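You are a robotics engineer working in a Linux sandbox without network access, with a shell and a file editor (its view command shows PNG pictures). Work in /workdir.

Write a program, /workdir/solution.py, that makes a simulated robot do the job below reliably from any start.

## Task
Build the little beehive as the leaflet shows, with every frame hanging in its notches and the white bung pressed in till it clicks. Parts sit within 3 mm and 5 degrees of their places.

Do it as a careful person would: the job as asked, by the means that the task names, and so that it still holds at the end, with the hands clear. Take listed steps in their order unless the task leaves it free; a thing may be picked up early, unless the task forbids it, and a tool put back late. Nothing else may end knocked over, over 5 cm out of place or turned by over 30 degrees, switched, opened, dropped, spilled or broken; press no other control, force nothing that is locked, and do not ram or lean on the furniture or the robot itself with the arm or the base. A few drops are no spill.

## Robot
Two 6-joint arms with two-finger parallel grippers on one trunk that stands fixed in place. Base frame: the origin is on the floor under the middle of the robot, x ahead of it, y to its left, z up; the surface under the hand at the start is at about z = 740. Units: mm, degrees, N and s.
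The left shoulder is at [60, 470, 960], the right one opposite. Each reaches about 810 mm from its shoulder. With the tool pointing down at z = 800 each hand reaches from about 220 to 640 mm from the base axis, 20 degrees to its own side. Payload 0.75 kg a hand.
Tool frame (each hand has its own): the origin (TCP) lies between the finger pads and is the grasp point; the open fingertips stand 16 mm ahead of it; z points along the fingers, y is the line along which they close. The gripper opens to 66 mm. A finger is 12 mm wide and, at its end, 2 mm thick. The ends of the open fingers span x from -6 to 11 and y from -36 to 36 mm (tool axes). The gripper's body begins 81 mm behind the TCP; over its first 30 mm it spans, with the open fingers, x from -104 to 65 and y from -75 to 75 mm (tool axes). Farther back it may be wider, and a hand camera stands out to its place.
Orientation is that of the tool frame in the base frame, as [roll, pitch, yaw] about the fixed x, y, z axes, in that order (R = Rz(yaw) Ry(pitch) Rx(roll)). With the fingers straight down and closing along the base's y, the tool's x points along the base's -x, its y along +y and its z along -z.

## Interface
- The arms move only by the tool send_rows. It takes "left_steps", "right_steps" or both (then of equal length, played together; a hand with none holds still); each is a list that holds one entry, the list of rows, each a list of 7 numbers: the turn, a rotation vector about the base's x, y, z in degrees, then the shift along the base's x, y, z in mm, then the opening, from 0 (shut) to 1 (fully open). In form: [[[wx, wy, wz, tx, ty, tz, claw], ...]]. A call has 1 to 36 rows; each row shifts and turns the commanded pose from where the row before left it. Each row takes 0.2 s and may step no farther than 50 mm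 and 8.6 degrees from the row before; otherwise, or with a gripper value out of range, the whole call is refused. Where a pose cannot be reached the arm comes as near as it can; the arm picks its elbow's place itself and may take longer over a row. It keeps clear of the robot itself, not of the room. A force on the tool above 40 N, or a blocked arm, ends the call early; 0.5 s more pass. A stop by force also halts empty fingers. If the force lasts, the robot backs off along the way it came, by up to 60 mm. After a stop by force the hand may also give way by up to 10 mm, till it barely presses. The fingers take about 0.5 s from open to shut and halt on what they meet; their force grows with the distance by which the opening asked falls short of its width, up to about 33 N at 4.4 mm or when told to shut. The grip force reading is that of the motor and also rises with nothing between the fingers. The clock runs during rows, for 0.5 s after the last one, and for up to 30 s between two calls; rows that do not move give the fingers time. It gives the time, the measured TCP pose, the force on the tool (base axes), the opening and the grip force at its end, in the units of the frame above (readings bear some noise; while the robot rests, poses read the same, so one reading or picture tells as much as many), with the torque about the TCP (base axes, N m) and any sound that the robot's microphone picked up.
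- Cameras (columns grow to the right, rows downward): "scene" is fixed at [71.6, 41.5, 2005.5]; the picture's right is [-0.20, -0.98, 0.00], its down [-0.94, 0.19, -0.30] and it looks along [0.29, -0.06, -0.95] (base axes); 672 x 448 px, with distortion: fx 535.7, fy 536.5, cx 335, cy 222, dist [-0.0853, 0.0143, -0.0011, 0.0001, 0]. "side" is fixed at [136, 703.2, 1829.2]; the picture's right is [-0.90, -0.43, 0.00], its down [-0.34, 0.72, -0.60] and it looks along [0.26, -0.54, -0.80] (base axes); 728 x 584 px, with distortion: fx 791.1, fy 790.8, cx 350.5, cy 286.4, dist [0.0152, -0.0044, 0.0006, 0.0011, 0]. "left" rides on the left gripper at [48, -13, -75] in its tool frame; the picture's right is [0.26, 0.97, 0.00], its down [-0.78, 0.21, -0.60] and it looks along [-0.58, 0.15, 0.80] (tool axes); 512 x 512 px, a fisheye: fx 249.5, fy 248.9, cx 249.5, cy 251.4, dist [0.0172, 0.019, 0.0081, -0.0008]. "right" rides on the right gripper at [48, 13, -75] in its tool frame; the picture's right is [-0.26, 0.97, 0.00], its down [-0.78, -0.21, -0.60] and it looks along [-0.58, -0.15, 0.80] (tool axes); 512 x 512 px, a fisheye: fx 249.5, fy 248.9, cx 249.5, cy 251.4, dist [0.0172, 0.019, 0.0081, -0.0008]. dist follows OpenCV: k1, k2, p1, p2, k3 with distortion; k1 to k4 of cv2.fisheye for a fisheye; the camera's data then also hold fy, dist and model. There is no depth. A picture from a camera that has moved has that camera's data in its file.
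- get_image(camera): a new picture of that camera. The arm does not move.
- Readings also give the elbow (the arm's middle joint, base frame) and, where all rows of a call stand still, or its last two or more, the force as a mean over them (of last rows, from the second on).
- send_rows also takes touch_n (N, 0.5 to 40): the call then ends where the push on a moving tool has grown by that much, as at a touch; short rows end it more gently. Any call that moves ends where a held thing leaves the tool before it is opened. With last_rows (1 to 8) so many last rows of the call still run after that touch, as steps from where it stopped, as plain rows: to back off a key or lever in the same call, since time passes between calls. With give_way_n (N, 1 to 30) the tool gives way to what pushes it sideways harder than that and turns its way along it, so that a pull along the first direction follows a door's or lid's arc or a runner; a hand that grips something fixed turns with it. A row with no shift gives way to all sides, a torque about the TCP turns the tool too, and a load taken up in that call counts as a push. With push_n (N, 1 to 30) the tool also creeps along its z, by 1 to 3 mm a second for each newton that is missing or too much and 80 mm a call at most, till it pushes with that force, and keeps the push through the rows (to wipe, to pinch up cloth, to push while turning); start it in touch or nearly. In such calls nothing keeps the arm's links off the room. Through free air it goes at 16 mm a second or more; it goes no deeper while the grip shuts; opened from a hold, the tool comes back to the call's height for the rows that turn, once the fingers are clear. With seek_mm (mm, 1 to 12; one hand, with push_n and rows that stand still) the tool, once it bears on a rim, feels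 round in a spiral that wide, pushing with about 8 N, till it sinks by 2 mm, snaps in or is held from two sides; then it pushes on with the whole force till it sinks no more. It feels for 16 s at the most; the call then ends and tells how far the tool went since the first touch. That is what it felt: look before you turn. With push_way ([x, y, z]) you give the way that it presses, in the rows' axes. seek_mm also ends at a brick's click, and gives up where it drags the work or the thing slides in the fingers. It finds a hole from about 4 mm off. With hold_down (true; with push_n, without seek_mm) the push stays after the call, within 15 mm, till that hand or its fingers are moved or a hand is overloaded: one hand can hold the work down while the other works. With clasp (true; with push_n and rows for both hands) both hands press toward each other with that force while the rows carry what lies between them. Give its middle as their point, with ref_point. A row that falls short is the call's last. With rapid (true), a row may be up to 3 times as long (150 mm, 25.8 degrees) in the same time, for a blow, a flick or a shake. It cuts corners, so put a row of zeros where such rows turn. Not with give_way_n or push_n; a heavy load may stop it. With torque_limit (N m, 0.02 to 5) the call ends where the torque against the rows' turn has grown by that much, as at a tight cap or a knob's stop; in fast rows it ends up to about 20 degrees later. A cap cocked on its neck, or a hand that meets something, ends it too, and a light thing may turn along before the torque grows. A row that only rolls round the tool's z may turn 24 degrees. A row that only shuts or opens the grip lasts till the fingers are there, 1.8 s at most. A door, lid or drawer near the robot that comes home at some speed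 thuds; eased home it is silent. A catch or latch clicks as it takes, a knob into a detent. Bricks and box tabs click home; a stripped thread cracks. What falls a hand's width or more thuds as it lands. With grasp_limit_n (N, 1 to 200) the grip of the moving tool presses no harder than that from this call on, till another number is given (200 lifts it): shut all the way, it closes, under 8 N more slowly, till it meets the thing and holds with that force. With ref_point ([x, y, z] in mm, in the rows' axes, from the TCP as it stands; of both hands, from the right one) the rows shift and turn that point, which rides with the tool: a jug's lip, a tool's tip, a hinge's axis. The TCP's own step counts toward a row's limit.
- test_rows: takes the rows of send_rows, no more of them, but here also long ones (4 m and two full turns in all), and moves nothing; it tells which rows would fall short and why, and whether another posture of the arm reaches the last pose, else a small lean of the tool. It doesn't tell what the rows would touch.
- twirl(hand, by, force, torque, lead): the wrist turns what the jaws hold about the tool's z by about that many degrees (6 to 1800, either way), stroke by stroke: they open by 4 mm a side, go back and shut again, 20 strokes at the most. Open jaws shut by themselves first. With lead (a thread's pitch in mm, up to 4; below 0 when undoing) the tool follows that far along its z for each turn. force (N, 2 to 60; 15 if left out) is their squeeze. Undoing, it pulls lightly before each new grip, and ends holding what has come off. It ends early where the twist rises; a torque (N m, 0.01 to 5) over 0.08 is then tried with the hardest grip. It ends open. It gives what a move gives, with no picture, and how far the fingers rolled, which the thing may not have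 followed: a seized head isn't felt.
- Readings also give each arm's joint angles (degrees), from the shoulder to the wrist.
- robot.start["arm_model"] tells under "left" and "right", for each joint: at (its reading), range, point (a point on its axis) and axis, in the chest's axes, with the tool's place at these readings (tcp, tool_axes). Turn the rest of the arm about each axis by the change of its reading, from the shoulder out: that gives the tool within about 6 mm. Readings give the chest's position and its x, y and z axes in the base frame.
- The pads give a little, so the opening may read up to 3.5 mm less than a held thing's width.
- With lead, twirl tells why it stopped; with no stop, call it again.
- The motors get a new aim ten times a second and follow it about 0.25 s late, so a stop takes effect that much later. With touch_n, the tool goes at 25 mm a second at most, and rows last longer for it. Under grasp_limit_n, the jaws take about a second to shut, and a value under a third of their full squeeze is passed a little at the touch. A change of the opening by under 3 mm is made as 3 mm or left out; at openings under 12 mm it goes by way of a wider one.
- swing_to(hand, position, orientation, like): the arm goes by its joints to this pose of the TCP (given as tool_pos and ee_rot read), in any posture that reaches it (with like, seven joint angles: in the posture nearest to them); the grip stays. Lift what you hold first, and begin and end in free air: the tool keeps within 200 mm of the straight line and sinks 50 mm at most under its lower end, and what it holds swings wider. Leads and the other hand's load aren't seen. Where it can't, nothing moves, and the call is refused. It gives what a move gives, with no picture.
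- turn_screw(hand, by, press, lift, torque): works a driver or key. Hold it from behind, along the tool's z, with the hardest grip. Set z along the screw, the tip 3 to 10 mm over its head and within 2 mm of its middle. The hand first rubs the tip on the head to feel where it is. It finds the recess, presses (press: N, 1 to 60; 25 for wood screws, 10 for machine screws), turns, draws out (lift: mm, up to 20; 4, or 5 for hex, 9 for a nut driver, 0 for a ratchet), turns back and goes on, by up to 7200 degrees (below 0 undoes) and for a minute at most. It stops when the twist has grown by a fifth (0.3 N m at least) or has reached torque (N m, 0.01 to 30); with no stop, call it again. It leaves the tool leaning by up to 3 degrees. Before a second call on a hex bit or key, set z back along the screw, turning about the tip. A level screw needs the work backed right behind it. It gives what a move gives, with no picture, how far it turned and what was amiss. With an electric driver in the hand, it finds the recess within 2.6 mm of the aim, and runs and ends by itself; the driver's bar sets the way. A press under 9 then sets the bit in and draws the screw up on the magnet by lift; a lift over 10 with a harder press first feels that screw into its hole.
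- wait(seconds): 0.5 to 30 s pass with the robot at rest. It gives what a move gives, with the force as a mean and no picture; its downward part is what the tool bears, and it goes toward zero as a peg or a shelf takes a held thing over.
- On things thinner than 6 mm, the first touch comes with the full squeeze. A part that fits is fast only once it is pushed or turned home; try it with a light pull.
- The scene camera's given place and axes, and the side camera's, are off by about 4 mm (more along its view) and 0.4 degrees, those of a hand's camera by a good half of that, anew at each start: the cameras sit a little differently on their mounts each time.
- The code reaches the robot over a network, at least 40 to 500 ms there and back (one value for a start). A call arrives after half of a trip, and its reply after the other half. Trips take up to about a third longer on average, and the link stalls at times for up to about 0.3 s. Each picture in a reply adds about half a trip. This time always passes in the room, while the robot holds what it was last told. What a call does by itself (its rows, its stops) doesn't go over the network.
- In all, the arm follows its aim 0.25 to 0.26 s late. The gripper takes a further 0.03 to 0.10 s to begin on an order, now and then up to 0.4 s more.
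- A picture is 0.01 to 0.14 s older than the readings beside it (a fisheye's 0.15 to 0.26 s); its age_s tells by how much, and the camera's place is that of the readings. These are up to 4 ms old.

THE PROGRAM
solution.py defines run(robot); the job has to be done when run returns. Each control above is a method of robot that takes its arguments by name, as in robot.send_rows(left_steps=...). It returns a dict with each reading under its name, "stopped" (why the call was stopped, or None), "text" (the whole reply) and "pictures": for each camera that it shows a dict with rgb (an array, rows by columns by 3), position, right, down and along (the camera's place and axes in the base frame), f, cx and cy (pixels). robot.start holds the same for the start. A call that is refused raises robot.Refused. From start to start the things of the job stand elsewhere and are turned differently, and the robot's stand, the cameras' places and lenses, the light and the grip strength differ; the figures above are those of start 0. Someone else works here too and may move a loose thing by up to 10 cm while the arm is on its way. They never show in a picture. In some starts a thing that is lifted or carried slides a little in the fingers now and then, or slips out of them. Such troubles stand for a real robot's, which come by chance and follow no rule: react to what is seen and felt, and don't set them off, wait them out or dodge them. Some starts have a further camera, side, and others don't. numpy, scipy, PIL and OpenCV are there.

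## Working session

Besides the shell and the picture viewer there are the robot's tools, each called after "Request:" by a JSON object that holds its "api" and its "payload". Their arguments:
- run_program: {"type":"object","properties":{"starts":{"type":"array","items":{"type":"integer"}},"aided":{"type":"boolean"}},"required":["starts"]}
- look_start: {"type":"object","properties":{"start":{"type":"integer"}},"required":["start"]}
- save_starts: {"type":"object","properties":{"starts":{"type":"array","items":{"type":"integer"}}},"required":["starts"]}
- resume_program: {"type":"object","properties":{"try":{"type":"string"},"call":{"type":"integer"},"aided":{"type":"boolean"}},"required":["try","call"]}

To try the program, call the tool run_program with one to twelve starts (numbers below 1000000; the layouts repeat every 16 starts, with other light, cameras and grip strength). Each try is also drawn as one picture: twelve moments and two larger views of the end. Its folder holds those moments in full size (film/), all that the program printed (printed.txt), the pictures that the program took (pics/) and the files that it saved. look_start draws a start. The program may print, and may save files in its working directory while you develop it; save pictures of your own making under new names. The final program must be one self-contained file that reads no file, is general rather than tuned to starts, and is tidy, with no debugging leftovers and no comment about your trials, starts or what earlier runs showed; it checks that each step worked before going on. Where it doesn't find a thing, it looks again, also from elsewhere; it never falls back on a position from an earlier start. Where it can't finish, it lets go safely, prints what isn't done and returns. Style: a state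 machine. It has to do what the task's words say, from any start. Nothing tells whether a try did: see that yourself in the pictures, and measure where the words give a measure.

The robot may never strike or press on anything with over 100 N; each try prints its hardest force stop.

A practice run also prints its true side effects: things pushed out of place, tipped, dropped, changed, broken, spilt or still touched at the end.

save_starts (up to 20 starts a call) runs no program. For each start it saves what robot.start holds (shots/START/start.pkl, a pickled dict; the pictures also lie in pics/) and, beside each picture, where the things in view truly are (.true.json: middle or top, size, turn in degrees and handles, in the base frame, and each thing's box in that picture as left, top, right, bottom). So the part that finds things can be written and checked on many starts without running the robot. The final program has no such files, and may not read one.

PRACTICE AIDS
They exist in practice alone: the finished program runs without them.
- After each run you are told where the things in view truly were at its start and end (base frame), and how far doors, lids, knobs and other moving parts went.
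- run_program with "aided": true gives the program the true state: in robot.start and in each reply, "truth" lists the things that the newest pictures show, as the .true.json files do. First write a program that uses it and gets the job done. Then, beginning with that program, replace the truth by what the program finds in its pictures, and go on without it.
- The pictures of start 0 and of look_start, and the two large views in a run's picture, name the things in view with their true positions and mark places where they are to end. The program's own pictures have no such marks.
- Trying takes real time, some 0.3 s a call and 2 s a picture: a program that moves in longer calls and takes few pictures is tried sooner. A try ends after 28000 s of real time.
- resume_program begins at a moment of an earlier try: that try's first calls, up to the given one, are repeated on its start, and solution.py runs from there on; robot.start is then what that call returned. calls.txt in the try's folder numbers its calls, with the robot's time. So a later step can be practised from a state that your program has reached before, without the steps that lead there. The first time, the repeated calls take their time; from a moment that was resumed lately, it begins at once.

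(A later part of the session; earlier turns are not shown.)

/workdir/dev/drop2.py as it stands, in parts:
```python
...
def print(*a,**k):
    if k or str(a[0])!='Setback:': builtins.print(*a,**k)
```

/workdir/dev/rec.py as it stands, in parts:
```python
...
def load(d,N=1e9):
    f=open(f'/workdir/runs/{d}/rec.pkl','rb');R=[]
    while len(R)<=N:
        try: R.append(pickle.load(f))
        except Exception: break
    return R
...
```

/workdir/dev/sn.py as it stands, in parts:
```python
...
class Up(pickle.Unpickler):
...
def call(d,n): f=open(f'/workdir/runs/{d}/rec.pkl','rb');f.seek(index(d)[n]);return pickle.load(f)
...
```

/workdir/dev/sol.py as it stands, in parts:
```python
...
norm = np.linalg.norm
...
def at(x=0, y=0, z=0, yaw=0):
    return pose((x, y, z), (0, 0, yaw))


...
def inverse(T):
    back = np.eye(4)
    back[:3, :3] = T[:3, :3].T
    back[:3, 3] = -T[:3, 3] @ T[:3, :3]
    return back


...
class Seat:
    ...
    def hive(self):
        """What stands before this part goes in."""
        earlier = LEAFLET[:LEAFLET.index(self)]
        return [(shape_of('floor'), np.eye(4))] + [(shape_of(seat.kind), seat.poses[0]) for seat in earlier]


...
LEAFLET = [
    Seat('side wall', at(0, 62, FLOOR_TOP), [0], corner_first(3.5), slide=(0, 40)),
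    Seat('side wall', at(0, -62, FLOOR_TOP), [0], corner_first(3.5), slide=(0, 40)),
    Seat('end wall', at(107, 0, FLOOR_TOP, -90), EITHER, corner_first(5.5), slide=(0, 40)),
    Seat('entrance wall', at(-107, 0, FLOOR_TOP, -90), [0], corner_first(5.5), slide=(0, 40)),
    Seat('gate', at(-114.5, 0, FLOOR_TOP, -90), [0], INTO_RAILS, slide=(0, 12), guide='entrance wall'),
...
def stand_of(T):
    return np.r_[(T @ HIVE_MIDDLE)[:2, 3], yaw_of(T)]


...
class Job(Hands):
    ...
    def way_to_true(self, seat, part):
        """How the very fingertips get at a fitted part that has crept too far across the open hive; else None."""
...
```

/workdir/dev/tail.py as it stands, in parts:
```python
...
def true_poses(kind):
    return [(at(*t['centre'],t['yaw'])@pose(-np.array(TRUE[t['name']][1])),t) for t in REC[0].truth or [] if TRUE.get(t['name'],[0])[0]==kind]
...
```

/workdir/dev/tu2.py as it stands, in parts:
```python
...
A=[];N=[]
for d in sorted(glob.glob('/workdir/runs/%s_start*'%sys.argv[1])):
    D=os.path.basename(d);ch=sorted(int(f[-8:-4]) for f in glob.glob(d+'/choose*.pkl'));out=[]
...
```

```bash
cd /workdir/dev; export OMP_NUM_THREADS=1 OPENBLAS_NUM_THREADS=1; cat sn.py; cat > cr.py <<'E'
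"""true and believed y of loose parts at each choose"""
from sn import *
import glob
for d in sorted(glob.glob('/workdir/runs/%s*'%sys.argv[1])):
    tr={};f=open(d+'/rec.pkl','rb');n=0;last=None
    while 1:
        try: name,kw,r=pickle.load(f)
        except EOFError: break
        if isinstance(r,dict) and r.get('truth'): tr[n]=r['truth']
        n+=1
    print('#',d[-8:])
    prev=0
    for f in sorted(glob.glob(d+'/choose*.pkl')):
        J=Up(open(f,'rb')).load();n=int(f[-8:-4])
        if len(J.fitted)<6: continue
        what=[os.path.basename(g)[:-8][:2] for g in glob.glob(d+'/*[0-9].pkl') if prev<=int(g[-8:-4])<n and os.path.basename(g)[:-8] in('true_up','slide_hive')];prev=n
        out=[]
        for seat in LEAFLET[5:11]:
            if seat not in J.fitted: continue
            p=J.fitted[seat];t=None
            for m in sorted(tr,key=lambda m:abs(m-n-0.6))[:4]:
                REC[0].truth=tr[m];h=true_poses('floor')
                c=[inverse(h[0][0])@T for T,_ in true_poses(p.kind)] if h else []
                c=[T for T in c if norm((T-seat.poses[0])[:3,3])<8]
                if c: t=c[0];break
            out.append('%4.1f/%4.1f'%(p.local[1,3],np.nan if t is None else t[1,3]))
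        print(n,len(J.fitted),''.join(what).ljust(2),' '.join(out))
E
sed -i 's/^for d in sorted/REC[0]=type("R",(),{})()\nfor d in sorted/' cr.py; time python3 cr.py 052_start2[24]
```

```text
import sys,os,pickle,functools;sys.path[:0]=['/workdir','/workdir/dev'];os.makedirs('/tmp/rp',exist_ok=True);os.chdir('/tmp/rp')
import solution as S,rec,cv2,numpy as np
from solution import *
os.chdir('/workdir/dev');S.dev_match=S.dev_snap=lambda *a:0;S.dev_find=lambda r,x:x
class Up(pickle.Unpickler):
    def persistent_load(s,p): return {'class':lambda n:getattr(S,n),'shape':S.shape_of,'seat':S.LEAFLET.__getitem__,'robot':lambda _:None}[p[0]](p[1])
def job(d,n,tag='m'): return Up(open(f'/workdir/runs/{d}/{tag}{n:04d}.pkl','rb')).load()
@functools.lru_cache(None)
def index(d):
    c=f'/workdir/runs/{d}/index.npy'
    if not os.path.exists(c): np.save(c,index0(d))
    return np.load(c)
def index0(d):
    f=open(f'/workdir/runs/{d}/rec.pkl','rb');o=[0]*int(open(f'/workdir/runs/{d}/log.txt').read(20).split()[0])
    while True:
        o.append(f.tell())
        try: pickle.load(f)
        except Exception: return o
def call(d,n): f=open(f'/workdir/runs/{d}/rec.pkl','rb');f.seek(index(d)[n]);return pickle.load(f)
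def shot(d,n):
    J=job(d,n);_,kw,r=call(d,n);c=kw['camera'];P=Picture(r['pictures'][c],J.cameras[c])
    if hasattr(J,'mask_hands'): J.mask_hands(P)
    return J,P
def draw(J,P,box=None,w=700,kinds=None,h=None):
    E=Edges.of(P,J.besides());B=J.besides()
    if box is None:
        p=E.pixel[[B[i].kind in kinds for i in E.body]] if kinds else E.pixel;c=(p.min(0)+p.max(0))/2;r=np.ptp(p,axis=0).max()/2+12;box=(*(c-r),*(c+r))
    x0,y0,x1,y1=box;k=w/(x1-x0);im=np.uint8(np.clip(np.exp(P.logs)-25,0,255))[:,:,::-1].copy();im[cv2.morphologyEx(P.hidden,cv2.MORPH_GRADIENT,np.ones((2,2)))>0]=(120,120,0)
    im=cv2.warpAffine(im,np.array([[k,0,-k*x0],[0,k,-k*y0]]),(w,h or int(round(k*(y1-y0)))),flags=cv2.INTER_CUBIC)
    for p,t in zip((E.pixel-(x0,y0))*k,E.along): cv2.line(im,np.int32((p-1.5*t)*16).tolist(),np.int32((p+1.5*t)*16).tolist(),(255,0,255) if k<2.5 else (255,255,0),1,cv2.LINE_AA,4)
    return im
def show(A,c=2):
    c=min(c,len(A));A=list(A)+[A[0]*0]*(-len(A)%c);cv2.imwrite('/workdir/dev/a.png',np.vstack([np.hstack(A[i:i+c]) for i in range(0,len(A),c)]))
def rep(J): return ' '.join(f'{b.kind[:3]}{b.match:.1f}/{b.shown:.0f}'.replace('0.','.') for b in J.besides() if b.shown)Traceback (most recent call last):
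  File "/workdir/dev/cr.py", line 4, in <module>
    REC[0]=type("R",(),{})()
    ^^^
NameError: name 'REC' is not defined. Did you mean: 'rec'?

real	0m0.330s
user	0m0.263s
sys	0m0.057s
```

```bash
cd /workdir/dev; export OMP_NUM_THREADS=1 OPENBLAS_NUM_THREADS=1; ./build.sh dev/tail.py; time python3 cr.py "052_start2[246]"; cat ../src/d_sight.py | sed -n 95,314p
```

```text
# _start22
401 6 slsl  0.0/-0.2
441 7    -0.3/-0.2  2.2/ 1.7
483 7 tr -0.0/-0.2  2.0/ 1.3
511 7 tr  0.2/-0.2  1.3/ 0.4
551 8     0.3/-0.2  1.3/ 0.9  1.3/ 0.7
584 8 tr  0.6/-0.2  1.0/ 0.9  0.5/ 0.7
638 8 tr -0.1/-0.2  1.2/ 0.9  0.7/ 0.7
687 9    -0.1/-0.2  1.2/ 0.9  0.1/-0.2  0.4/-0.2
725 10    -0.2/-0.2  1.2/ 0.9  0.1/-0.2  0.3/-0.2 -0.3/-1.5
759 11    -0.2/-0.2  1.2/ 0.9  0.2/-0.2  0.3/-0.2 -1.0/-1.5 -0.2/-0.1
793 11 tr  0.1/-0.2  1.2/ 0.9  0.5/ 0.7  0.6/-0.2  0.3/ 0.3 -0.1/-0.1
818 11 tr -0.0/-0.2  1.1/ 0.9  0.7/ 0.7  0.2/-0.2  0.3/ 0.3 -0.6/-0.1
845 11 tr  0.1/-0.2  1.1/ 0.9  0.7/ 0.7  0.1/-0.2  0.3/ 0.3 -0.3/-0.6
896 12     0.1/-0.2  1.2/ 0.9  0.7/ 0.7  0.2/-0.2  0.4/ 0.3 -0.5/-0.6
939 12     0.1/-0.2  1.1/ 0.9  0.2/ 0.7  0.1/-0.2  0.0/ 0.3 -0.1/-0.6
1054 13     0.1/-0.2  1.2/ nan  0.3/ nan  0.2/-0.2  0.2/ 0.3 -0.1/-0.6
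1090 13     0.1/ nan  1.1/ 0.4  0.2/ 0.7  0.2/-0.2  0.1/ 0.3 -0.1/-0.6
1117 13     0.1/ nan  1.1/ nan  0.2/ 0.7  0.2/-0.2  0.1/ nan -0.1/-0.6
1168 14     0.1/ nan  1.2/ nan -0.0/ nan -0.2/-0.2  0.1/ nan  0.2/-0.6
# _start24
414 6 slsl -0.4/-0.1
459 7    -0.4/-0.1 -0.6/-0.7
501 8    -0.5/-0.1 -1.1/-0.5  0.5/ 1.9
551 8 tr -0.1/ 1.4 -1.4/-1.5  0.3/ 1.9
589 8 tr  0.0/ 1.4  0.6/ 1.4  0.7/ 2.1
618 8 tr  0.1/ 1.4  1.3/ 2.4 -0.2/-0.1
663 9     0.3/ 1.4  1.4/ 2.4 -0.3/-0.1  0.3/ 1.3
720 10     0.4/ 1.4  1.5/ 2.4 -0.2/-0.1  0.8/ 1.3  0.3/ 0.9
763 11     0.3/ 1.4  1.5/ 2.4 -0.2/-0.1  0.8/ 1.3  0.4/ 0.9 -0.0/-0.2
793 11 tr  0.4/ 1.4  1.4/ 2.4 -0.2/-0.1  0.5/ 0.5  0.4/ 0.9 -0.1/-0.2
830 11 tr  0.3/ 1.4  1.5/ 1.4 -0.4/-0.1  0.3/ 0.5  0.7/ 1.9 -0.4/-0.2
866 11 tr  0.3/ 1.4  1.5/ 1.4 -0.4/-0.1  0.3/ 0.5  1.1/ 1.6 -0.4/-0.9
890 11 sl  0.2/ 1.2  1.5/ 2.0 -0.7/ 0.4  0.4/ 1.1  0.8/ 1.7 -0.5/ 0.1
924 11     0.3/ 1.2  1.4/ 2.0 -0.7/ 0.4  0.5/ 1.1  0.8/ 1.7 -0.4/ 0.1
975 12     0.3/ 1.2  1.4/ 2.0 -0.6/ 0.4  0.5/ 1.1  0.7/ 1.7 -0.4/ 0.1
1009 12     0.3/ 1.2  1.4/ 2.0 -0.6/ nan  0.5/ nan  0.7/ nan -0.4/ 0.1
1093 13     0.3/ 0.3  1.4/ 1.0 -0.6/ nan  0.5/ nan  0.7/ nan -0.4/ nan
1136 14     0.3/ nan  1.4/ 1.0 -0.9/ nan -0.1/ nan  0.1/ nan -0.8/ nan
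# _start26
371 6 sl  0.4/ 1.6
415 7     0.5/ 1.6  0.1/ 1.7
453 8     1.0/ 1.6  0.2/ 0.7  0.2/ 1.7
503 8 tr -0.9/ 0.7  0.3/ 0.7  0.0/ 1.7
556 9    -0.5/ 0.7  0.2/ 0.7  0.4/ 1.7  0.3/ 0.7
605 10    -0.4/ 0.7 -0.0/ 0.7 -0.2/ 1.9 -0.3/ 0.7 -0.0/ 1.2
650 10    -0.4/ 0.7  0.1/ 0.7  0.0/ 1.9  0.1/ 0.7  0.4/ 1.2
670 10 sl -0.4/ 3.1  0.0/ 0.4 -0.0/ 1.2  0.1/ 0.4  0.4/-0.0
734 11    -0.4/ 3.1 -0.2/ 0.4  0.3/ 1.2 -0.1/ 0.4  0.0/-0.0 -0.4/ 0.0
776 12    -0.3/ 3.1 -0.0/ 0.4  0.4/ 1.2 -0.2/ 0.4 -0.1/-0.0 -0.5/ 0.0
822 12    -0.3/ 3.1 -0.1/ 0.4  0.8/ 1.2  0.0/ 0.4  0.1/-0.0 -0.4/ 0.0
887 13    -0.3/ 3.1 -0.1/ 0.4  0.7/ 1.2 -0.2/ 0.4 -0.0/-0.0 -0.3/ 0.0
929 14    -0.3/ 3.1 -0.2/ 0.4  0.4/ 1.2 -0.4/ 0.4 -0.0/-0.0 -0.3/ 0.0
        cv2.fillConvexPoly(self.hidden, hull, 1)
        cv2.polylines(self.hidden, [hull], True, 1, 4)

    def reveal_beside(self, centres, radius):
        """Ahead of a hand's own fingertips, what is dark can be the robot only toward these balls."""
        beside = np.zeros_like(self.hidden)
        ahead = beside[:int(self.centre[1] - 0.3 * self.focal[1])]
        cv2.circle(ahead, np.int32(self.centre), int(1.1 * self.focal[0]), 1, -1)
        for pixel, distance in zip(self.project(centres), norm(centres, axis=1)):
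            cv2.circle(beside, np.int32(pixel), int(1.3 * self.focal[0] * radius / distance), 0, -1)
        self.hidden &= 1 - beside

    def rays(self, pixels):
        flat = ((np.asarray(pixels, float) - self.centre) / self.focal).reshape(-1, 1, 2)
        flat = (cv2.fisheye if self.fisheye else cv2).undistortPoints(flat, np.eye(3), self.distortion)[:, 0]
        return unit(np.c_[flat, np.ones(len(flat))])

    def shows(self, points):
        """Which of these points (camera axes) fall in the picture and beside the robot."""
        pixels = self.project(points)
        column, row = np.clip(pixels, 0, self.size - 1).astype(int).T
        inside = ((pixels > 4) & (pixels < self.size - 5)).all(1) & (unit(points)[:, 2] > 0.35)
        return inside & (self.hidden[row, column] == 0)


# ---------------------------------------------------------------------------------------------------- edge matching

class Edges:
    """Sample points on the edges that a picture should show, and the evidence for them along their normals."""

    def __init__(self, picture, poses, body, line, points, tangents, sides):
        self.picture, self.body, self.sides = picture, body, sides
        self.pixel = picture.project(points)
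        self.along = unit(picture.project(points + 0.1 * tangents) - self.pixel)
        self.normal = self.along[:, ::-1] * (-1, 1)
        slope = np.stack([((picture.project(points + 0.01 * e) - self.pixel) * self.normal).sum(1) * 100
                          for e in np.eye(3)], 1)
        self.share = np.where(sides[0] != sides[1], 1.0, 0.35)
        self.blur = np.hypot(1, 0.3 * norm(slope, axis=1))
        line = line * len(poses) + body
        crowd = np.bincount(line, self.share)[line]     # samples on one edge have that edge's fault in common
        self.weight = self.share / (self.blur ** 2 + crowd * (1 + (slope ** 2).sum(1)) / 16)
        self.shift = np.zeros((len(body), 6 * len(poses)))      # pixels per small motion of each body
        motion = np.c_[slope, np.radians(np.cross(points, slope))]
        for i, T in enumerate(poses):
            self.shift[body == i, 6 * i:6 * i + 6] = motion[body == i] @ adjoint(T)

    @classmethod
    def of(cls, picture, bodies):
        view = placed(bodies, inverse(picture.camera.pose))
        samples = []
        for i, (shape, T) in enumerate(view):
            points, tangents = apply(T, shape.edge), shape.tangent @ T[:3, :3].T
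            pixels_per_mm = picture.focal[0] * norm(np.cross(points, tangents), axis=1) / (points ** 2).sum(1)
            keep = np.flatnonzero(shape.rank < shape.EDGE_STEP * pixels_per_mm / (4 if picture.fisheye else 2.5))
            keep = keep[picture.shows(points[keep])]
            samples.append((np.full(len(keep), i), shape.line[keep], points[keep], tangents[keep]))
        body, line, points, tangents = map(np.concatenate, zip(*samples))
        rays = unit(points)
        aside = np.cross(rays, tangents)
        seen = (cast(rays, view)[0] > norm(points, axis=1) - 0.8) & (norm(aside, axis=1) > 0.15)
        body, line, points, tangents, rays, aside = (v[seen] for v in (body, line, points, tangents, rays, unit(aside)))
        hits = [cast(unit(rays + side / picture.focal[0] * aside), view)[1:] for side in (-1.2, 1.2)]
        owner, material, face = np.array(hits).transpose(1, 0, 2)
        keep = ((material[0] != material[1]) | (face[0] != face[1])) & (owner == body).any(0)
        poses = [T for _, T in view]
        return cls(picture, poses, body[keep], line[keep], points[keep], tangents[keep], material[:, keep])

    def scan(self, reach, masked=True):
        """Measures, every half pixel up to reach on both sides, the contrast and how like the edge it looks."""
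        steps = np.arange(-reach - 2, reach + 2.01, 0.5)
        line = self.pixel[:, None] + steps[:, None] * self.normal[:, None]
        logs = sum(cv2.remap(self.picture.logs, np.float32(line + off * self.along[:, None]), None, cv2.INTER_CUBIC,
                             borderMode=cv2.BORDER_REPLICATE) for off in (-1.3, 0, 1.3)) / 3
        change = (logs[:, 6:-2] - logs[:, 2:-6]) / 2
        self.steps = steps[4:-4]
        self.contrast = np.sqrt(change.mean(2) ** 2 + 6 * change.var(2))
        bins, table = colour_bin(logs), rough_likeness()
        suits = table[self.sides[0][:, None], bins[:, :-8]] * table[self.sides[1][:, None], bins[:, 8:]]
        self.evidence = self.contrast ** 2 / (self.contrast ** 2 + 0.045 ** 2) * (0.15 + 0.85 * suits)
        if masked:
            self.evidence *= cv2.remap(self.picture.hidden, np.float32(line[:, 4:-4]), None, cv2.INTER_NEAREST) == 0

    def search(self, rows, start, modes, rng):
        """The mix of modes (pixels per sample, unit prior) that lays these samples best on the evidence."""
        spread = np.sqrt((modes ** 2).sum(1).mean())
        if spread < 1.2:
            return np.zeros(modes.shape[1])
        every = slice(None, None, len(rows) // 500 + 1)
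        rows, start, modes = rows[every], start[every], modes[every]
        evidence = self.evidence[rows] - ndimage.uniform_filter1d(self.evidence[rows], 41, 1)
        mean, scatter = np.zeros(modes.shape[1]), 1.5 * np.eye(modes.shape[1])
        for blur in np.geomspace(np.clip(spread, 2, 6), 1.5, 6):
            mixes = rng.multivariate_normal(mean, scatter, 600, check_valid='ignore')
            index = np.clip((mixes @ modes.T + start - self.steps[0]) * 2 + 0.5, 0, len(self.steps) - 1).astype(int)
            score = ndimage.gaussian_filter1d(evidence, blur, 1)[np.arange(len(rows)), index] @ self.share[rows]
            best = mixes[np.argsort(0.003 * (mixes ** 2).sum(1) - score / (self.share[rows].sum() + 10))[:25]]
            mean, scatter = best.mean(0), 1.2 * np.cov(best.T)
        return best[0]

    def nearest(self, expected, width):
        """For each sample the offset of the likeliest contrast peak near the expected one, and its evidence."""
        c = self.contrast
        peak = (c[:, 1:-1] > c[:, :-2]) & (c[:, 1:-1] >= c[:, 2:])
        worth = peak * self.evidence[:, 1:-1]
        pull = np.exp(-0.5 * ((self.steps[1:-1] - expected[:, None]) / width[:, None]) ** 2)
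        i, j = np.arange(len(c)), (worth * c[:, 1:-1] ** 0.3 * pull).argmax(1)
        before, top, after = c[i, j], c[i, j + 1], c[i, j + 2]
        fraction = np.clip((after - before) / (2 * top - before - after + 1e-9), -1, 1)
        return self.steps[j + 1] + 0.25 * fraction, worth[i, j]

    def fit(self, prior, motion, origin, widths):
        """Robust fit of the bodies' motions. Gives them, their information, and each body's samples and match."""
        count = len(prior) // 6
        expected = np.bincount(self.body, self.share, count)
        trusted = np.ones(count)
        unsure = np.zeros(len(self.body))
        for width in widths:
            width = np.hypot(width, 3 * unsure)
            offset, worth = self.nearest(self.shift @ (motion - origin), width)
            offset += self.shift @ origin
            for _ in range(3):
                miss = 2 * (offset - self.shift @ motion) / width
                weight = trusted[self.body] * self.weight * worth / (1 + miss ** 2) ** 2
                information = self.shift.T @ (self.shift * weight[:, None])
                shrink = np.eye(len(prior)) + prior @ information
                motion = np.linalg.solve(shrink, prior @ self.shift.T @ (weight * offset))
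            unsure = np.sqrt((self.shift @ np.linalg.solve(shrink, prior) * self.shift).sum(1))
            agrees = np.minimum(2 * worth, 1) * self.share * (abs(offset - self.shift @ motion) < self.blur)
            match = np.bincount(self.body, agrees, count) / np.maximum(expected, 1)
            trusted = np.interp(match, (POOR_MATCH + 0.08, GOOD_MATCH), (0, 1)) * (expected >= 8)
        return motion, information, expected * (expected >= 8), match * (expected >= 8)


POOR_MATCH, GOOD_MATCH, SURE_MATCH = 0.24, 0.45, 0.85
FINGER_OUTLINE = (((-13.7, 36.6, -15), (-1.5, 32.9, 15.8)), ((-1.5, 32.9, 15.8), (8.4, 33.1, 15.7)),
                  ((7.9, 37.1, 15), (12.5, 46.8, -8)))


def root_of(covariance):
    values, vectors = np.linalg.eigh(covariance)
    return vectors * np.sqrt(np.maximum(values, 1e-10))


def model_error(frame, camera):
    """The covariance of what small faults of a model do to its pose in a picture."""
    size = frame.shape.size if isinstance(frame, Body) else 340
    distance = np.r_[1.3 / size * (inverse(frame.pose) @ camera.pose)[:3, 3], 0, 0, 0]
    return np.diag(np.repeat((0.14, 27 / size), 3) ** 2) + np.outer(distance, distance)


class Sighting:
    """Brings the belief in line with one picture of some frames."""

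    def __init__(self, picture, frames):
        self.picture, self.frames, self.belief = picture, frames, picture.camera.belief
        self.eye = picture.camera.motion()
        self.rows = np.vstack([adjoint(inverse(f.pose)) @ (f.motion() - self.eye) for f in frames])
        self.gain = self.belief.covariance @ self.rows.T
        self.prior = self.rows @ self.gain + linalg.block_diag(*(model_error(f, picture.camera) for f in frames))
        self.applied = np.zeros(len(self.gain))

    def adopt(self, motion, information=None):
        change = self.gain @ np.linalg.solve(self.prior, motion)
        self.belief.correct(change - self.applied)
        self.applied = change
        if information is not None:
            learnt = np.linalg.solve(np.eye(len(motion)) + information @ self.prior, information)
            P = self.belief.covariance - self.gain @ learnt @ self.gain.T
            self.belief.covariance = (P + P.T) / 2

    def rough_motion(self, edges, rng):
        """Searches first for the camera's error, which all bodies share, then for each body's own."""
        P = self.belief.covariance
        eye = adjoint(inverse(self.picture.camera.pose)) @ self.eye
        shared = np.linalg.solve(root_of(eye @ P @ eye.T), eye @ self.gain).T
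        own = self.prior - shared @ shared.T
        motion = shared @ edges.search(np.arange(len(edges.body)), np.zeros(len(edges.body)), edges.shift @ shared, rng)
        for i in np.flatnonzero(np.bincount(edges.body) > 12):
            rows, part = np.flatnonzero(edges.body == i), slice(6 * i, 6 * i + 6)
            modes = root_of(own[part, part])
            motion[part] += modes @ edges.search(rows, edges.shift[rows] @ motion, edges.shift[rows, part] @ modes, rng)
        return motion

    def match_bodies(self, rng):
        for body in self.frames:
            body.shown = body.match = 0
        edges = Edges.of(self.picture, self.frames)
        if len(edges.body) < 12:
            return
        spread = np.sqrt(np.percentile((edges.shift @ self.prior * edges.shift).sum(1), 98))
        edges.scan(int(np.clip(3 * spread + 4, 8, 45)))
        motion = self.rough_motion(edges, rng)
        motion = edges.fit(self.prior, motion, 0 * motion, (3, 2))[0]
        self.adopt(motion)
        edges = Edges.of(self.picture, self.frames)
        if len(edges.body) < 12:
            return self.adopt(0 * motion)
        edges.scan(5)
        motion, information, *counts = edges.fit(self.prior, motion, self.rows @ self.applied, (2, 1.5, 1.5))
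        self.adopt(motion, information)
        for body, shown, match in zip(self.frames, *counts):
            body.shown, body.match = shown, match

    def match_fingers(self, rng):
        """Finds how a hand's camera sits, from the outline of the fully open fingers."""
        T = inverse(self.picture.camera.local)
        lines = np.array([np.array(line)[::side] * (1, side, 1) for side in (1, -1) for line in FINGER_OUTLINE])
        points = np.linspace(lines[:, 0], lines[:, 1], 12)[2:-2].reshape(-1, 3)
        tangents = np.tile(unit(lines[:, 1] - lines[:, 0]), (8, 1))
        sides = np.repeat([[BACKGROUND], [MATERIALS.index('robot')]], len(points), 1)
        rows, zeros = np.arange(len(points)), np.zeros(len(points), int)
        edges = Edges(self.picture, [T], zeros, rows, apply(T, points), tangents @ T[:3, :3].T, sides)
        edges.scan(25, masked=False)
        modes = root_of(self.prior)
        motion = modes @ edges.search(rows, zeros, edges.shift @ modes, rng)
        motion, information, _, (match,) = edges.fit(self.prior, motion, 0 * motion, (3, 2))
        if match > 0.7:
            self.adopt(motion, information / 4)
        return match > 0.7
real	0m1.322s
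user	0m0.574s
sys	0m0.601s
```

```bash
cd /workdir/dev; export OMP_NUM_THREADS=1 OPENBLAS_NUM_THREADS=1; awk '$1>=648 && $1<=672' ../runs/052_start26/log.txt | cut -c1-190; cat > cr2.py <<'E'
from sn import *
REC[0]=type("R",(),{})()
d=sys.argv[1]
for n in range(int(sys.argv[2]),int(sys.argv[3])):
    name,kw,r=call(d,n);REC[0].truth=r.get('truth');h=true_poses('floor')
    s=next((k[:-6] for k in kw if k.endswith('_steps')),None)
    print(n,name,s and len(kw[s+'_steps'][0]),h and (h[0][1]['centre'],h[0][1]['yaw'],h[0][1]['tilt']),[(inverse(h[0][0])@T)[:2,3] for T,_ in true_poses('feeder')] if h else '',s and (r[s+'_contact_force'],r[s+'_gripper_width']),r.get('heard') or '')
E
python3 cr2.py 052_start26 650 672
```

```text
648 t1129   look left.6 lea.4 roo.8 rac.8 sid.5 sid.7 end.9 ent.4 cra.8 fra.4 fra.8 fra.9 exc.5 flo.4 gat.1
648 t1129 TRACE frame 0.78 [526.6 280.4 804.1] z [0.9 0.2 0.3] yaw 104 tilt 75 [([535.0, 274.0, 804.0], -77.0, 75)]
650 t1149   look left.7 lea.6 rac.7 sid.9 ent.6 cra.9 flo.6 blo.9 gat.7
650 t1149 TRACE frame 0.8 [526.4 280.5 804.2] z [0.9 0.2 0.3] yaw -76 tilt 75 [([535.0, 274.0, 804.0], -77.0, 75)]
650 t1149 == choose frame 
651 t1149   look scene.7 lea1.0 roo.5 rac.8 sid.9 sid.8 end.6 ent.7 cra.9 fra.7 fra.7 fra.7 fra.6 exc.6 cro.9 fee.4 flo.8 blo1.0 gat.8 bun1.0
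651 t1149 plan 5 [ 465.8   66.0 -103.2] fra->(416,-64,-171)
651 t1149 == slide_hive frame 
654 t1191   look right.7 lea1.0 rac.7 sid.8 sid.8 end.6 ent1.0 cra.8 fra.5 fra.9 fra.3 fra.5 exc.7 fee.6 flo.7 blo.9
657 t1196   look right.7 lea.8 sid.8 end.8 ent.6 cra.7 fra.9 fra1.0 fra.3 fra.5 exc.6 fee.5 flo.7 blo.8
661 t1203   look right.7 lea.5 roo.4 sid.7 end.9 ent.2 cra.0 fra.9 fra1.0 fra.3 fra.6 exc.9 fee.0 flo.7 blo.9 bun.9
661 t1203   slide miss [-7.2 -9.7  5.0] grip [ 0.6 -0.6 -0.6  0.7  0.3 -3.7] w 23.8 F [ 9.1 10.9  0.4] agree 0.67
663 t1208   look right.7 lea.4 roo.8 sid.8 end.8 ent.7 cra.6 fra.9 fra1.0 fra.3 exc.8 fee.1 flo.6 blo.8 bun1.0
663 t1208   slide miss [-1.7  2.1  0.7] grip [ 0.3 -0.7 -0.5  0.2 -0.3 -4.0] w 23.8 F [-1.6 -8.8  0.7] agree 0.67
665 t1212   look right.7 lea.1 rac.8 sid.8 end.7 ent.6 cra.6 fra.9 fra.9 fra.3 exc.8 cro.7 fee.1 flo.7 blo.9
665 t1212   slide miss [-1.7  1.9 -0.2] grip [ 0.5 -0.3 -0.3  0.3  0.2 -3.9] w 23.8 F [-0.8 -9.8 -0.7] agree 0.7
670 t1220   look right.7 lea.6 roo.7 sid.8 sid.8 end.9 ent.7 cra.9 fra.7 fra.8 fra.4 exc.9 cro.9 fee.2 flo.7 blo1.0
670 t1220 == choose frame 
671 t1220   look scene.7 lea.9 roo.5 rac.8 sid.7 sid.8 end.6 ent.5 cra.9 fra.3 fra.3 fra.5 fra.7 exc.3 cro.9 fee.1 flo.6 blo1.0 gat.9 bun.8
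671 t1220 plan 2 [ 417.6  -65.6 -170.6] 
671 t1220 == pick_up frame 
650 get_image None ([473.0, 60.0, 809.0], -104.0, 0) [array([77.7,  0.7])] None 
651 get_image None ([473.0, 60.0, 809.0], -104.0, 0) [array([77.7,  0.7])] None 
652 send_rows 22 ([473.0, 60.0, 809.0], -104.0, 0) [array([77.7,  0.7])] ([-1.7, -0.9, -6.1], 65.9) 
653 send_rows 27 ([473.0, 60.0, 809.0], -104.0, 0) [array([77.7,  0.7])] ([4.7, 4.3, 2.5], 65.9) 
654 get_image None ([473.0, 60.0, 809.0], -104.0, 0) [array([77.7,  0.7])] None 
655 send_rows 8 ([473.0, 60.0, 809.0], -104.0, 0) [array([77.7,  0.7])] ([-3.2, -2.1, -0.3], 47.0) 
656 send_rows 11 ([473.0, 60.0, 809.0], -104.0, 0) [array([77.7,  0.7])] ([1.1, 3.0, 0.9], 47.0) 
657 get_image None ([473.0, 60.0, 809.0], -104.0, 0) [array([77.7,  0.7])] None 
658 send_rows 1 ([473.0, 60.0, 809.0], -104.0, 0) [array([77.7,  0.7])] ([1.1, 0.5, 0.6], 47.0) 
659 send_rows 3 ([474.0, 60.0, 809.0], -103.0, 0) [array([78.0, -2.0])] ([2.8, 2.5, 0.0], 23.8) 
660 send_rows 17 ([477.0, 22.0, 809.0], -119.0, 0) [array([75.7,  2.7])] ([9.1, 10.9, 0.4], 23.8) 
661 get_image None ([477.0, 22.0, 809.0], -119.0, 0) [array([75.7,  2.7])] None 
662 send_rows 17 ([465.0, -30.0, 809.0], -146.0, 0) [array([76.0,  2.8])] ([-1.6, -8.8, 0.7], 23.8) 
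663 get_image None ([465.0, -30.0, 809.0], -146.0, 0) [array([76.0,  2.8])] None 
664 send_rows 17 ([425.0, -71.0, 809.0], -171.0, 0) [array([75.7,  3.1])] ([-0.8, -9.8, -0.7], 23.8) 
665 get_image None ([425.0, -71.0, 809.0], -171.0, 0) [array([75.7,  3.1])] None 
666 send_rows 1 ([425.0, -71.0, 809.0], -171.0, 0) [array([75.7,  3.1])] ([-0.5, -2.6, -0.7], 23.8) 
667 send_rows 3 ([425.0, -71.0, 809.0], -171.0, 0) [array([75.7,  3.1])] ([2.8, 8.0, -0.3], 40.8) 
668 send_rows 10 ([425.0, -71.0, 809.0], -171.0, 0) [array([75.7,  3.1])] ([-0.8, -2.8, -5.3], 40.8) 
669 send_rows 3 ([425.0, -71.0, 809.0], -171.0, 0) [array([75.7,  3.1])] ([1.7, 2.9, -2.2], 65.9) 
670 get_image None ([425.0, -71.0, 809.0], -171.0, 0) [array([75.7,  3.1])] None 
671 get_image None ([425.0, -71.0, 809.0], -171.0, 0) [array([75.7,  3.1])] None 
```

```bash
cd /workdir/runs; for f in 043*/log.txt 050*/log.txt; do echo ${f:9:3} $(grep -B1 "== slide_hive" $f | grep plan | sed 's/.*\] //;s/ .*//;s/->.*//') "|" $(grep -m1 " plan" $f | sed 's/.*\] //'); done; cat ../dev/sim.py; sed -n 1,62p ../src/c_belief.py
```

```text
264 sid sid cro | sid->(554,45,-60) sid->(524,55,-105) cro->(514,-35,-105)
265 sid | sid->(548,73,-206) ent->(498,33,259)
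266 sid sid | sid->(473,65,-105)
267 sid end ent fee | sid->(514,-18,-81) end->(554,-28,-141) ent->(504,-28,-96) fee->(514,-28,-126)
268 sid end end fee fee fra | sid->(535,-67,-65) end->(515,-127,-163) ent->(525,-57,-88) fee->(525,-67,-118)
269 sid | sid->(455,76,-94)
270 sid sid sid sid ent | sid->(531,18,96) sid->(501,48,253)
271 sid ent ent gat exc | sid->(454,-68,117) ent->(504,-38,-25) exc->(484,-28,12)
272 sid end end ent ent | sid->(586,-119,-49) end->(536,-99,56) ent->(526,-179,3) exc->(536,-79,33) fra->(526,-79,18) cro->(546,-139,18)
273 sid end ent | sid->(562,9,-68) end->(532,9,-128) ent->(512,29,-98)
274 sid end exc | sid->(479,-81,-67) end->(499,-71,-82) exc->(509,-31,15)
276 sid fra | sid->(414,19,-111) cro->(424,-41,-119)
289 sid end ent | sid->(554,7,-68) end->(524,7,-128) ent->(504,27,-98)
290 sid sid end end fra | sid->(572,-124,-30) sid->(562,-84,-90) gat->(602,-74,-60) fee->(532,-64,-127)
291 sid | sid->(438,3,-115)
292 sid sid ent | sid->(409,19,-96) sid->(419,19,-118) cro->(399,-41,-118)
293 sid sid ent fee | sid->(531,32,182) ent->(471,-28,-110)
294 sid sid | sid->(482,19,-83) sid->(492,59,-113)
295 sid end end ent fee | sid->(463,-84,-37) end->(553,-84,-165) ent->(453,-64,0)
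296 sid sid cro cro | sid->(557,54,-60) sid->(527,64,-105) cro->(517,4,-105)
297 sid ent | sid->(539,76,-207) ent->(489,26,258)
298 sid | sid->(468,51,-105)
299 sid end ent ent fee | sid->(533,-20,-81) end->(553,-60,-149) ent->(523,-30,-96) fee->(543,-30,-126)
300 sid end end fra fra fra fra fra fra | sid->(555,-63,-65) end->(505,-113,48) fra->(535,-63,-110)
"""kinematic dry run of the whole job: sim.py layouts..."""
import sys,os,pickle,time,multiprocessing as mp,traceback
sys.path[:0]=['/workdir','/workdir/dev'];os.makedirs('/tmp/sim',exist_ok=True);os.chdir('/workdir/dev')
import fit0
os.chdir('/tmp/sim')
import solution as S
from solution import *
os.chdir('/workdir/dev')
KIND={'side':'side wall','end':'end wall','entrance':'entrance wall','crown':'crown board'}
LEAF=[(741,-156,-8),(742,10,-4),(721,-3,4),(683,-54,9),(699,-123,-7),(718,-39,-1),(712,110,2),(804,-63,1),(732,-91,2),(749,89,9),(752,87,-6),(727,-57,16),(742,-120,12),(692,-24,1),(722,-50,1),(761,17,-2)]
def seg(a,b,n=8): return np.linspace(a,b,n)
class Fake:
    class Refused(Exception): pass
    def __init__(s,n): s.start=pickle.load(open(f'../shots/{n%32}/start.pkl','rb'));s.r={k:v for k,v in s.start.items() if k!='pictures'};s.r['stopped']=None;s.r['text']='';s.C={};s.q={};s.n=0;s.t=0;s.truth=None;s.hits={}
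    def out(s,h):
        T=pose(SHOULDER[h])@links(s.q[h])[-1];s.r[h+'_tool_pos']=T[:3,3];s.r[h+'_ee_rot']=Rotation.from_matrix(T[:3,:3]).as_euler('xyz',degrees=True);s.n+=1;return dict(s.r)
    def swing_to(s,hand,position,orientation,like):
        s.C[hand]=pose(position,Rotation.from_euler('xyz',orientation,degrees=True).as_rotvec(degrees=True));s.q[hand]=joints_for(inverse(pose(SHOULDER[hand]))@s.C[hand]);return s.out(hand)
    def send_rows(s,**kw):
        h='left' if 'left_steps' in kw else 'right';J=s.J;arm=[a for a in J.arms if a.side==h][0];rows=kw[h+'_steps'][0]
        B=J.besides(arm.tool);o=J.other(arm);OL=[pose(SHOULDER[o.side])@L for L in links(s.q[o.side])]
        for row in rows:
            p=s.C[h][:3,3]+row[3:6];s.C[h]=pose(turn=row[:3])@s.C[h];s.C[h][:3,3]=p;s.t+=.2
            od=joints_for(inverse(pose(SHOULDER[h]))@s.C[h]);dn,up=arm.leads(s.q[h])-arm.learnt-arm.drift;s.q[h]=np.clip(s.q[h],od-up,od-dn)
            L=[pose(SHOULDER[h])@L for L in links(s.q[h])];P=apply(L[-1],hand_skin(round(max(arm.opening,arm.width))))
            hit=lambda k,c:s.hits.__setitem__(k,min(s.hits.get(k,99),round(c)))
            if clearance(P,placed(B),0)<-1:
                for b in B:
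                    c=clearance(P,placed([b]),0)
                    if c<-1: hit(f'{s.state}:{J.part and J.part.kind}:hand-{b.kind}',c)
            d=norm(np.vstack([seg(L[2][:3,3],L[3][:3,3]),seg(L[3][:3,3],L[5][:3,3])[:5]])[:,None]-np.vstack([seg(OL[2][:3,3],OL[3][:3,3]),seg(OL[3][:3,3],OL[5][:3,3])[:5]]),axis=2).min()
            if d<130: hit(f'{s.state}:arms',d-130)
            c=clearance(P,[(shape_of('hand'),OL[-1])],15)
            if c<15: hit(f'{s.state}:{J.part and J.part.kind}:hands',c)
        w=rows[-1][6]*66;s.r[h+'_gripper_width']=w if w>0 else s.held;s.t+=.7
        s.r['heard']='snap' if s.state=='insert' else ''
        return s.out(h)
class Dry(Job):
    def picture(s,name):
        s.robot.pics+=1
        if s.resume==s.survey: return Picture(s.robot.start['pictures'][name],s.cameras[name])
    def match(s,p):
        for b in s.bodies: b.shown,b.match=100,.9
    def look(s,eyes,*a): s.robot.pics+=len(eyes);s.match(0);eyes[0].calibrated=True
    def find(s,p,roots,within=0): s.match(0);return roots
    def shut_on(s,arm,body,grip): s.robot.held=grip.width-.5;Job.shut_on(s,arm,body,grip)
    def press(s): s.robot.held=0;return Job.press(s)
def job(n):
    t0=time.process_time();R=Fake(n);R.pics=0;S.REC[0]=R;S.LOG=open(f'/tmp/sim/{n}.txt','w');S.NTR[0]=0;J=R.J=Dry(R);out=[]
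    for a in J.arms: a.camera.checked=True
    W=[(KIND.get(k,k),T) for k,T in fit0.world(fit0.truth(n%32))]
    for b in J.bodies:
        b.found=True
        if b.kind=='leaflet': b.local=at(*LEAF[n%16][:2],0,LEAF[n%16][2])@rest_pose(b)
        elif not b.parent: b.local=[T for k,T in W if k==b.kind][0]
    rng=np.random.default_rng(n)
    if n>=32:
        for i in range(1000):
            b=J.body(rng.choice(MOVE));T=at(*rng.uniform(-100,100,2)*.8)@b.pose@at(yaw=rng.uniform(-25,25));known=cv2.convexHull(np.vstack([outline(*t) for t in placed(J.besides())]))[:,0]
            if norm((T-b.pose)[:2,3])>50 and TableMap(placed(J.besides(b)),known).room(np.array([[*apply(T,b.shape.bounds.mean(0))[:2],yaw_of(T)]]),np.ptp(b.shape.bounds,axis=0)[:2]/2)[0]>12: out.append(f'[{b.kind} {(T-b.pose)[:2,3]}]');b.local=T;break
    def st(J,state):
        R.state=k=state.__name__;dev_state(J,state)
        if k=='take': out.append('%s%s%.0f%s%s'%(J.part.kind[:3],J.way.arm.side[0].upper(),np.degrees(np.arccos(-J.way.grip.tool[2,2])),'/%d'%J.way.pick.lean if J.way.pick.lean else '','v%d'%J.way.slide if J.way.slide else ''))
        if k in('set_aside','draw_near'): out.append(k.upper())
        if k=='slide_hive': out.append('(%.0f,%.0f,%.0f)'%tuple(J.routes[0][-1]-J.routes[0][0]))
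    def tr(J,t): out.append(f'<{R.state}: {t}>');dev_trouble(J,t)
    S.dev_match=lambda *a:0;S.dev_state=st;S.dev_trouble=tr;S.print=lambda *a,**k:print(*a,**k) if k else 0
    try: J.run()
    except RuntimeError: pass
    except Exception: out.append(traceback.format_exc()[-350:])
    return f"{n}: {len(J.fitted)} done t{R.t:.0f} cpu{time.process_time()-t0:.0f} "+' '.join(o for o in out if os.environ.get('V') or o[0] in '<[SD')+(f'\n     HITS {R.hits}' if R.hits else '')
MOVE=os.environ.get('MOVE','floor,feeder,bung,crown board,roof').split(',')
if __name__=='__main__':
    for r in mp.Pool(2).imap(job,[int(a) for a in sys.argv[1:]]): print(r,flush=True)


# ---------------------------------------------------------------------------------------------------- kinematics

SHOULDER = {'left': (60, 470, 960), 'right': (60, -470, 960)}
UPPER_ARM, FOREARM, HAND = np.hypot(60, 300), 300.0, 199.8
ELBOW_SET = np.degrees(np.arctan2(60, 300))
JOINT_OFFSETS = ((0, 0, 0), (0, 0, 0), (60, 0, 300), (0, 0, FOREARM), (0, 0, 0), (0, 0, HAND))
JOINT_AXES = np.eye(3)[[2, 1, 1, 2, 1, 2]]
CAMERA_MOUNT = {'left': at(47.8, -13.4, -75.5, -104.83) @ turned(x=36.63) @ turned(z=180),
                'right': at(48.1, 12.6, -75.05, -75.17) @ turned(x=36.63) @ turned(z=180)}


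def links(q):
    """The poses of an arm's six links, seen from its shoulder; the last one is the tool's."""
    return list(itertools.accumulate(map(pose, JOINT_OFFSETS, JOINT_AXES * np.asarray(q)[:, None]), np.matmul))


def joints_for(T):
    """Joint angles for tool poses seen from the shoulder; the arm is straight where one is too far."""
    x, y, z = np.moveaxis(T[..., :3, 3] - HAND * T[..., :3, 2], -1, 0)
    cosine = (x * x + y * y + z * z - UPPER_ARM ** 2 - FOREARM ** 2) / (2 * UPPER_ARM * FOREARM)
    bend = np.arccos(np.clip(cosine, -1, 1))
    slope = np.arctan2(np.hypot(x, y), z) - np.arctan2(FOREARM * np.sin(bend), UPPER_ARM + FOREARM * np.cos(bend))
    waist = np.arctan2(y, x)
    c, s = np.cos(waist)[..., None], np.sin(waist)[..., None]
    outward, across, up = c * T[..., 0, :] + s * T[..., 1, :], c * T[..., 1, :] - s * T[..., 0, :], T[..., 2, :]
    c, s = np.cos(slope + bend)[..., None], np.sin(slope + bend)[..., None]
    under, ahead = c * outward - s * up, s * outward + c * up
    q = (waist, slope, bend, np.arctan2(across[..., 2], under[..., 2]), np.arccos(np.clip(ahead[..., 2], -1, 1)),
         np.arctan2(ahead[..., 1], -ahead[..., 0]))
    return np.degrees(np.stack(q, -1)) + (0, -ELBOW_SET, ELBOW_SET, 0, 0, 0)


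def strain(q):
    """How awkward postures are: 0 if easy, 1 at the edge of what the arm can be trusted with."""
    easy = np.array([(-100, -60, 60, -130, 35, -135), (100, 60, 135, 130, 108, 135)])
    edge = np.array([(-130, -85, 28, -166, 14, -166), (130, 68, 155, 166, 122, 166)])
    bent = np.maximum((q - easy[0]) / (edge[0] - easy[0]), (q - easy[1]) / (edge[1] - easy[1])).max(-1)
    waist, upper, lower = np.radians([q[..., 0], q[..., 1] + ELBOW_SET, q[..., 1] + q[..., 2]])
    wrist = UPPER_ARM * np.exp(1j * upper) + FOREARM * np.exp(1j * lower)
    off_trunk = np.hypot(np.maximum(wrist.imag * np.cos(waist) - 55, 0), np.maximum(wrist.real + 35, 0))
    return np.maximum(np.maximum(bent, (120 - off_trunk) / 35), 0)


# ---------------------------------------------------------------------------------------------------- belief

class Belief:
    """A Kalman filter over small corrections, six numbers each, to a tree of frames."""

    def __init__(self):
        self.frames = []
        self.covariance = np.zeros((0, 0))

    def add(self, frame):
        self.frames.append(frame)
        self.covariance = np.pad(self.covariance, (0, 6))
        return slice(len(self.covariance) - 6, len(self.covariance))

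    def correct(self, change):
        for frame in self.frames:
            frame.correct(change[frame.slot])
```

```bash
cd /workdir/dev; export OMP_NUM_THREADS=1 OPENBLAS_NUM_THREADS=1; cat ed.py; cat > tu3.py <<'E'
from sn import *
import glob
for d in sorted(glob.glob('/workdir/runs/050_start*')):
    for f in sorted(glob.glob(d+'/take*.pkl'))[::-1]:
        J=Up(open(f,'rb')).load();J.truings=collections.Counter()
        if J.part.kind=='crown board': break
    o=[]
    for seat in LEAFLET[5:11]:
        p=J.fitted[seat];L=p.local;s=''
        for y in(-2.8,2.8):
            p.local=at(-1*(p.kind=='feeder'),y-L[1,3])@L;w=J.way_to_true(seat,p);s+='%s%2.0f'%(w.arm.side[0],np.degrees(np.arccos(-w.grip.tool[2,2])))+('*' if w.grip.width<3 else ' ') if w else '--- '
        p.local=L;o.append(s)
    print(d[-3:],f[-8:-4],stand_of(J.hive.pose),'| '.join(o))
E
python3 tu3.py
```

```text
import glob
def sub(a,b):
    fs=[f for f in glob.glob('/workdir/src/*.py')+['/workdir/dev/tail.py'] if a in open(f).read()]
    assert len(fs)==1,(a,fs);s=open(fs[0]).read();assert s.count(a)==1,(a,s.count(a));open(fs[0],'w').write(s.replace(a,b))
def cut(a,b,new):
    fs=[f for f in glob.glob('/workdir/src/*.py')+['/workdir/dev/tail.py'] if a in open(f).read()]
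    assert len(fs)==1,(a,fs);s=open(fs[0]).read();assert s.count(a)==1,(a,s.count(a));i=s.index(a);j=s.index(b,i+1) if b else len(s);open(fs[0],'w').write(s[:i]+new+s[j:])
289 0641 [ 513.2   32.4 -104.4] r20 r20 | l40 l40 | l30 l30 | l30 l30 | l30 l30 | l20 l20 
290 0696 [512.6 -17.9   8.9] --- --- | --- --- | l40 l40 | l40 l30 | r30 r30 | r20 r20 
291 0642 [ 439.7    8.4 -113.6] r10 r10 | r20 r20 | r20 r20 | l20 l20 | l20 l20 | l20 l20 
292 0608 [ 401.1   12.1 -108.9] r10 r10 | --- --- | r20 r20 | l20 l20 | l20 l20 | l20 l20 
293 0740 [ 469.3  -29.9 -107.2] r10 r10 | r10 r10 | r20 r20 | r30 r30 | l30 l30 | l20 l20 
294 0630 [ 485.0   62.5 -119.2] r20 r20 | --- --- | l20 l20 | l20 l20 | l20 l20 | l20 l20 
295 0728 [455.3 -84.1   6.5] r30 r30 | r30 r30 | r20 r30 | r20 r20 | r10 r10 | r10 r10 
296 0662 [ 514.3   -9.8 -100.3] r10 r20 | r20 r20 | r30 r30 | l40 l40 | l30 l30 | l30 l30 
297 0642 [476.2  32.5 -97.9] r20 r20 | r10 r10 | l30 l30 | l20 l30 | l20 l20 | l20 l20 
298 0580 [ 466.7   52.5 -104.1] r20 r20 | l30 l30 | l20 l20 | l20 l20 | l20 l20 | l10 l10 
299 0687 [ 528.2  -34.2 -126.6] r10 r10 | r20 r20 | l40 l40 | l30 l40 | l30 l30 | l40 l40 
300 1217 [ 538.5  -49.8 -106.5] r10 r10 | r10 r10 | r20 r30 | r40 r40 | l40 l40 | l40 l40 
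```

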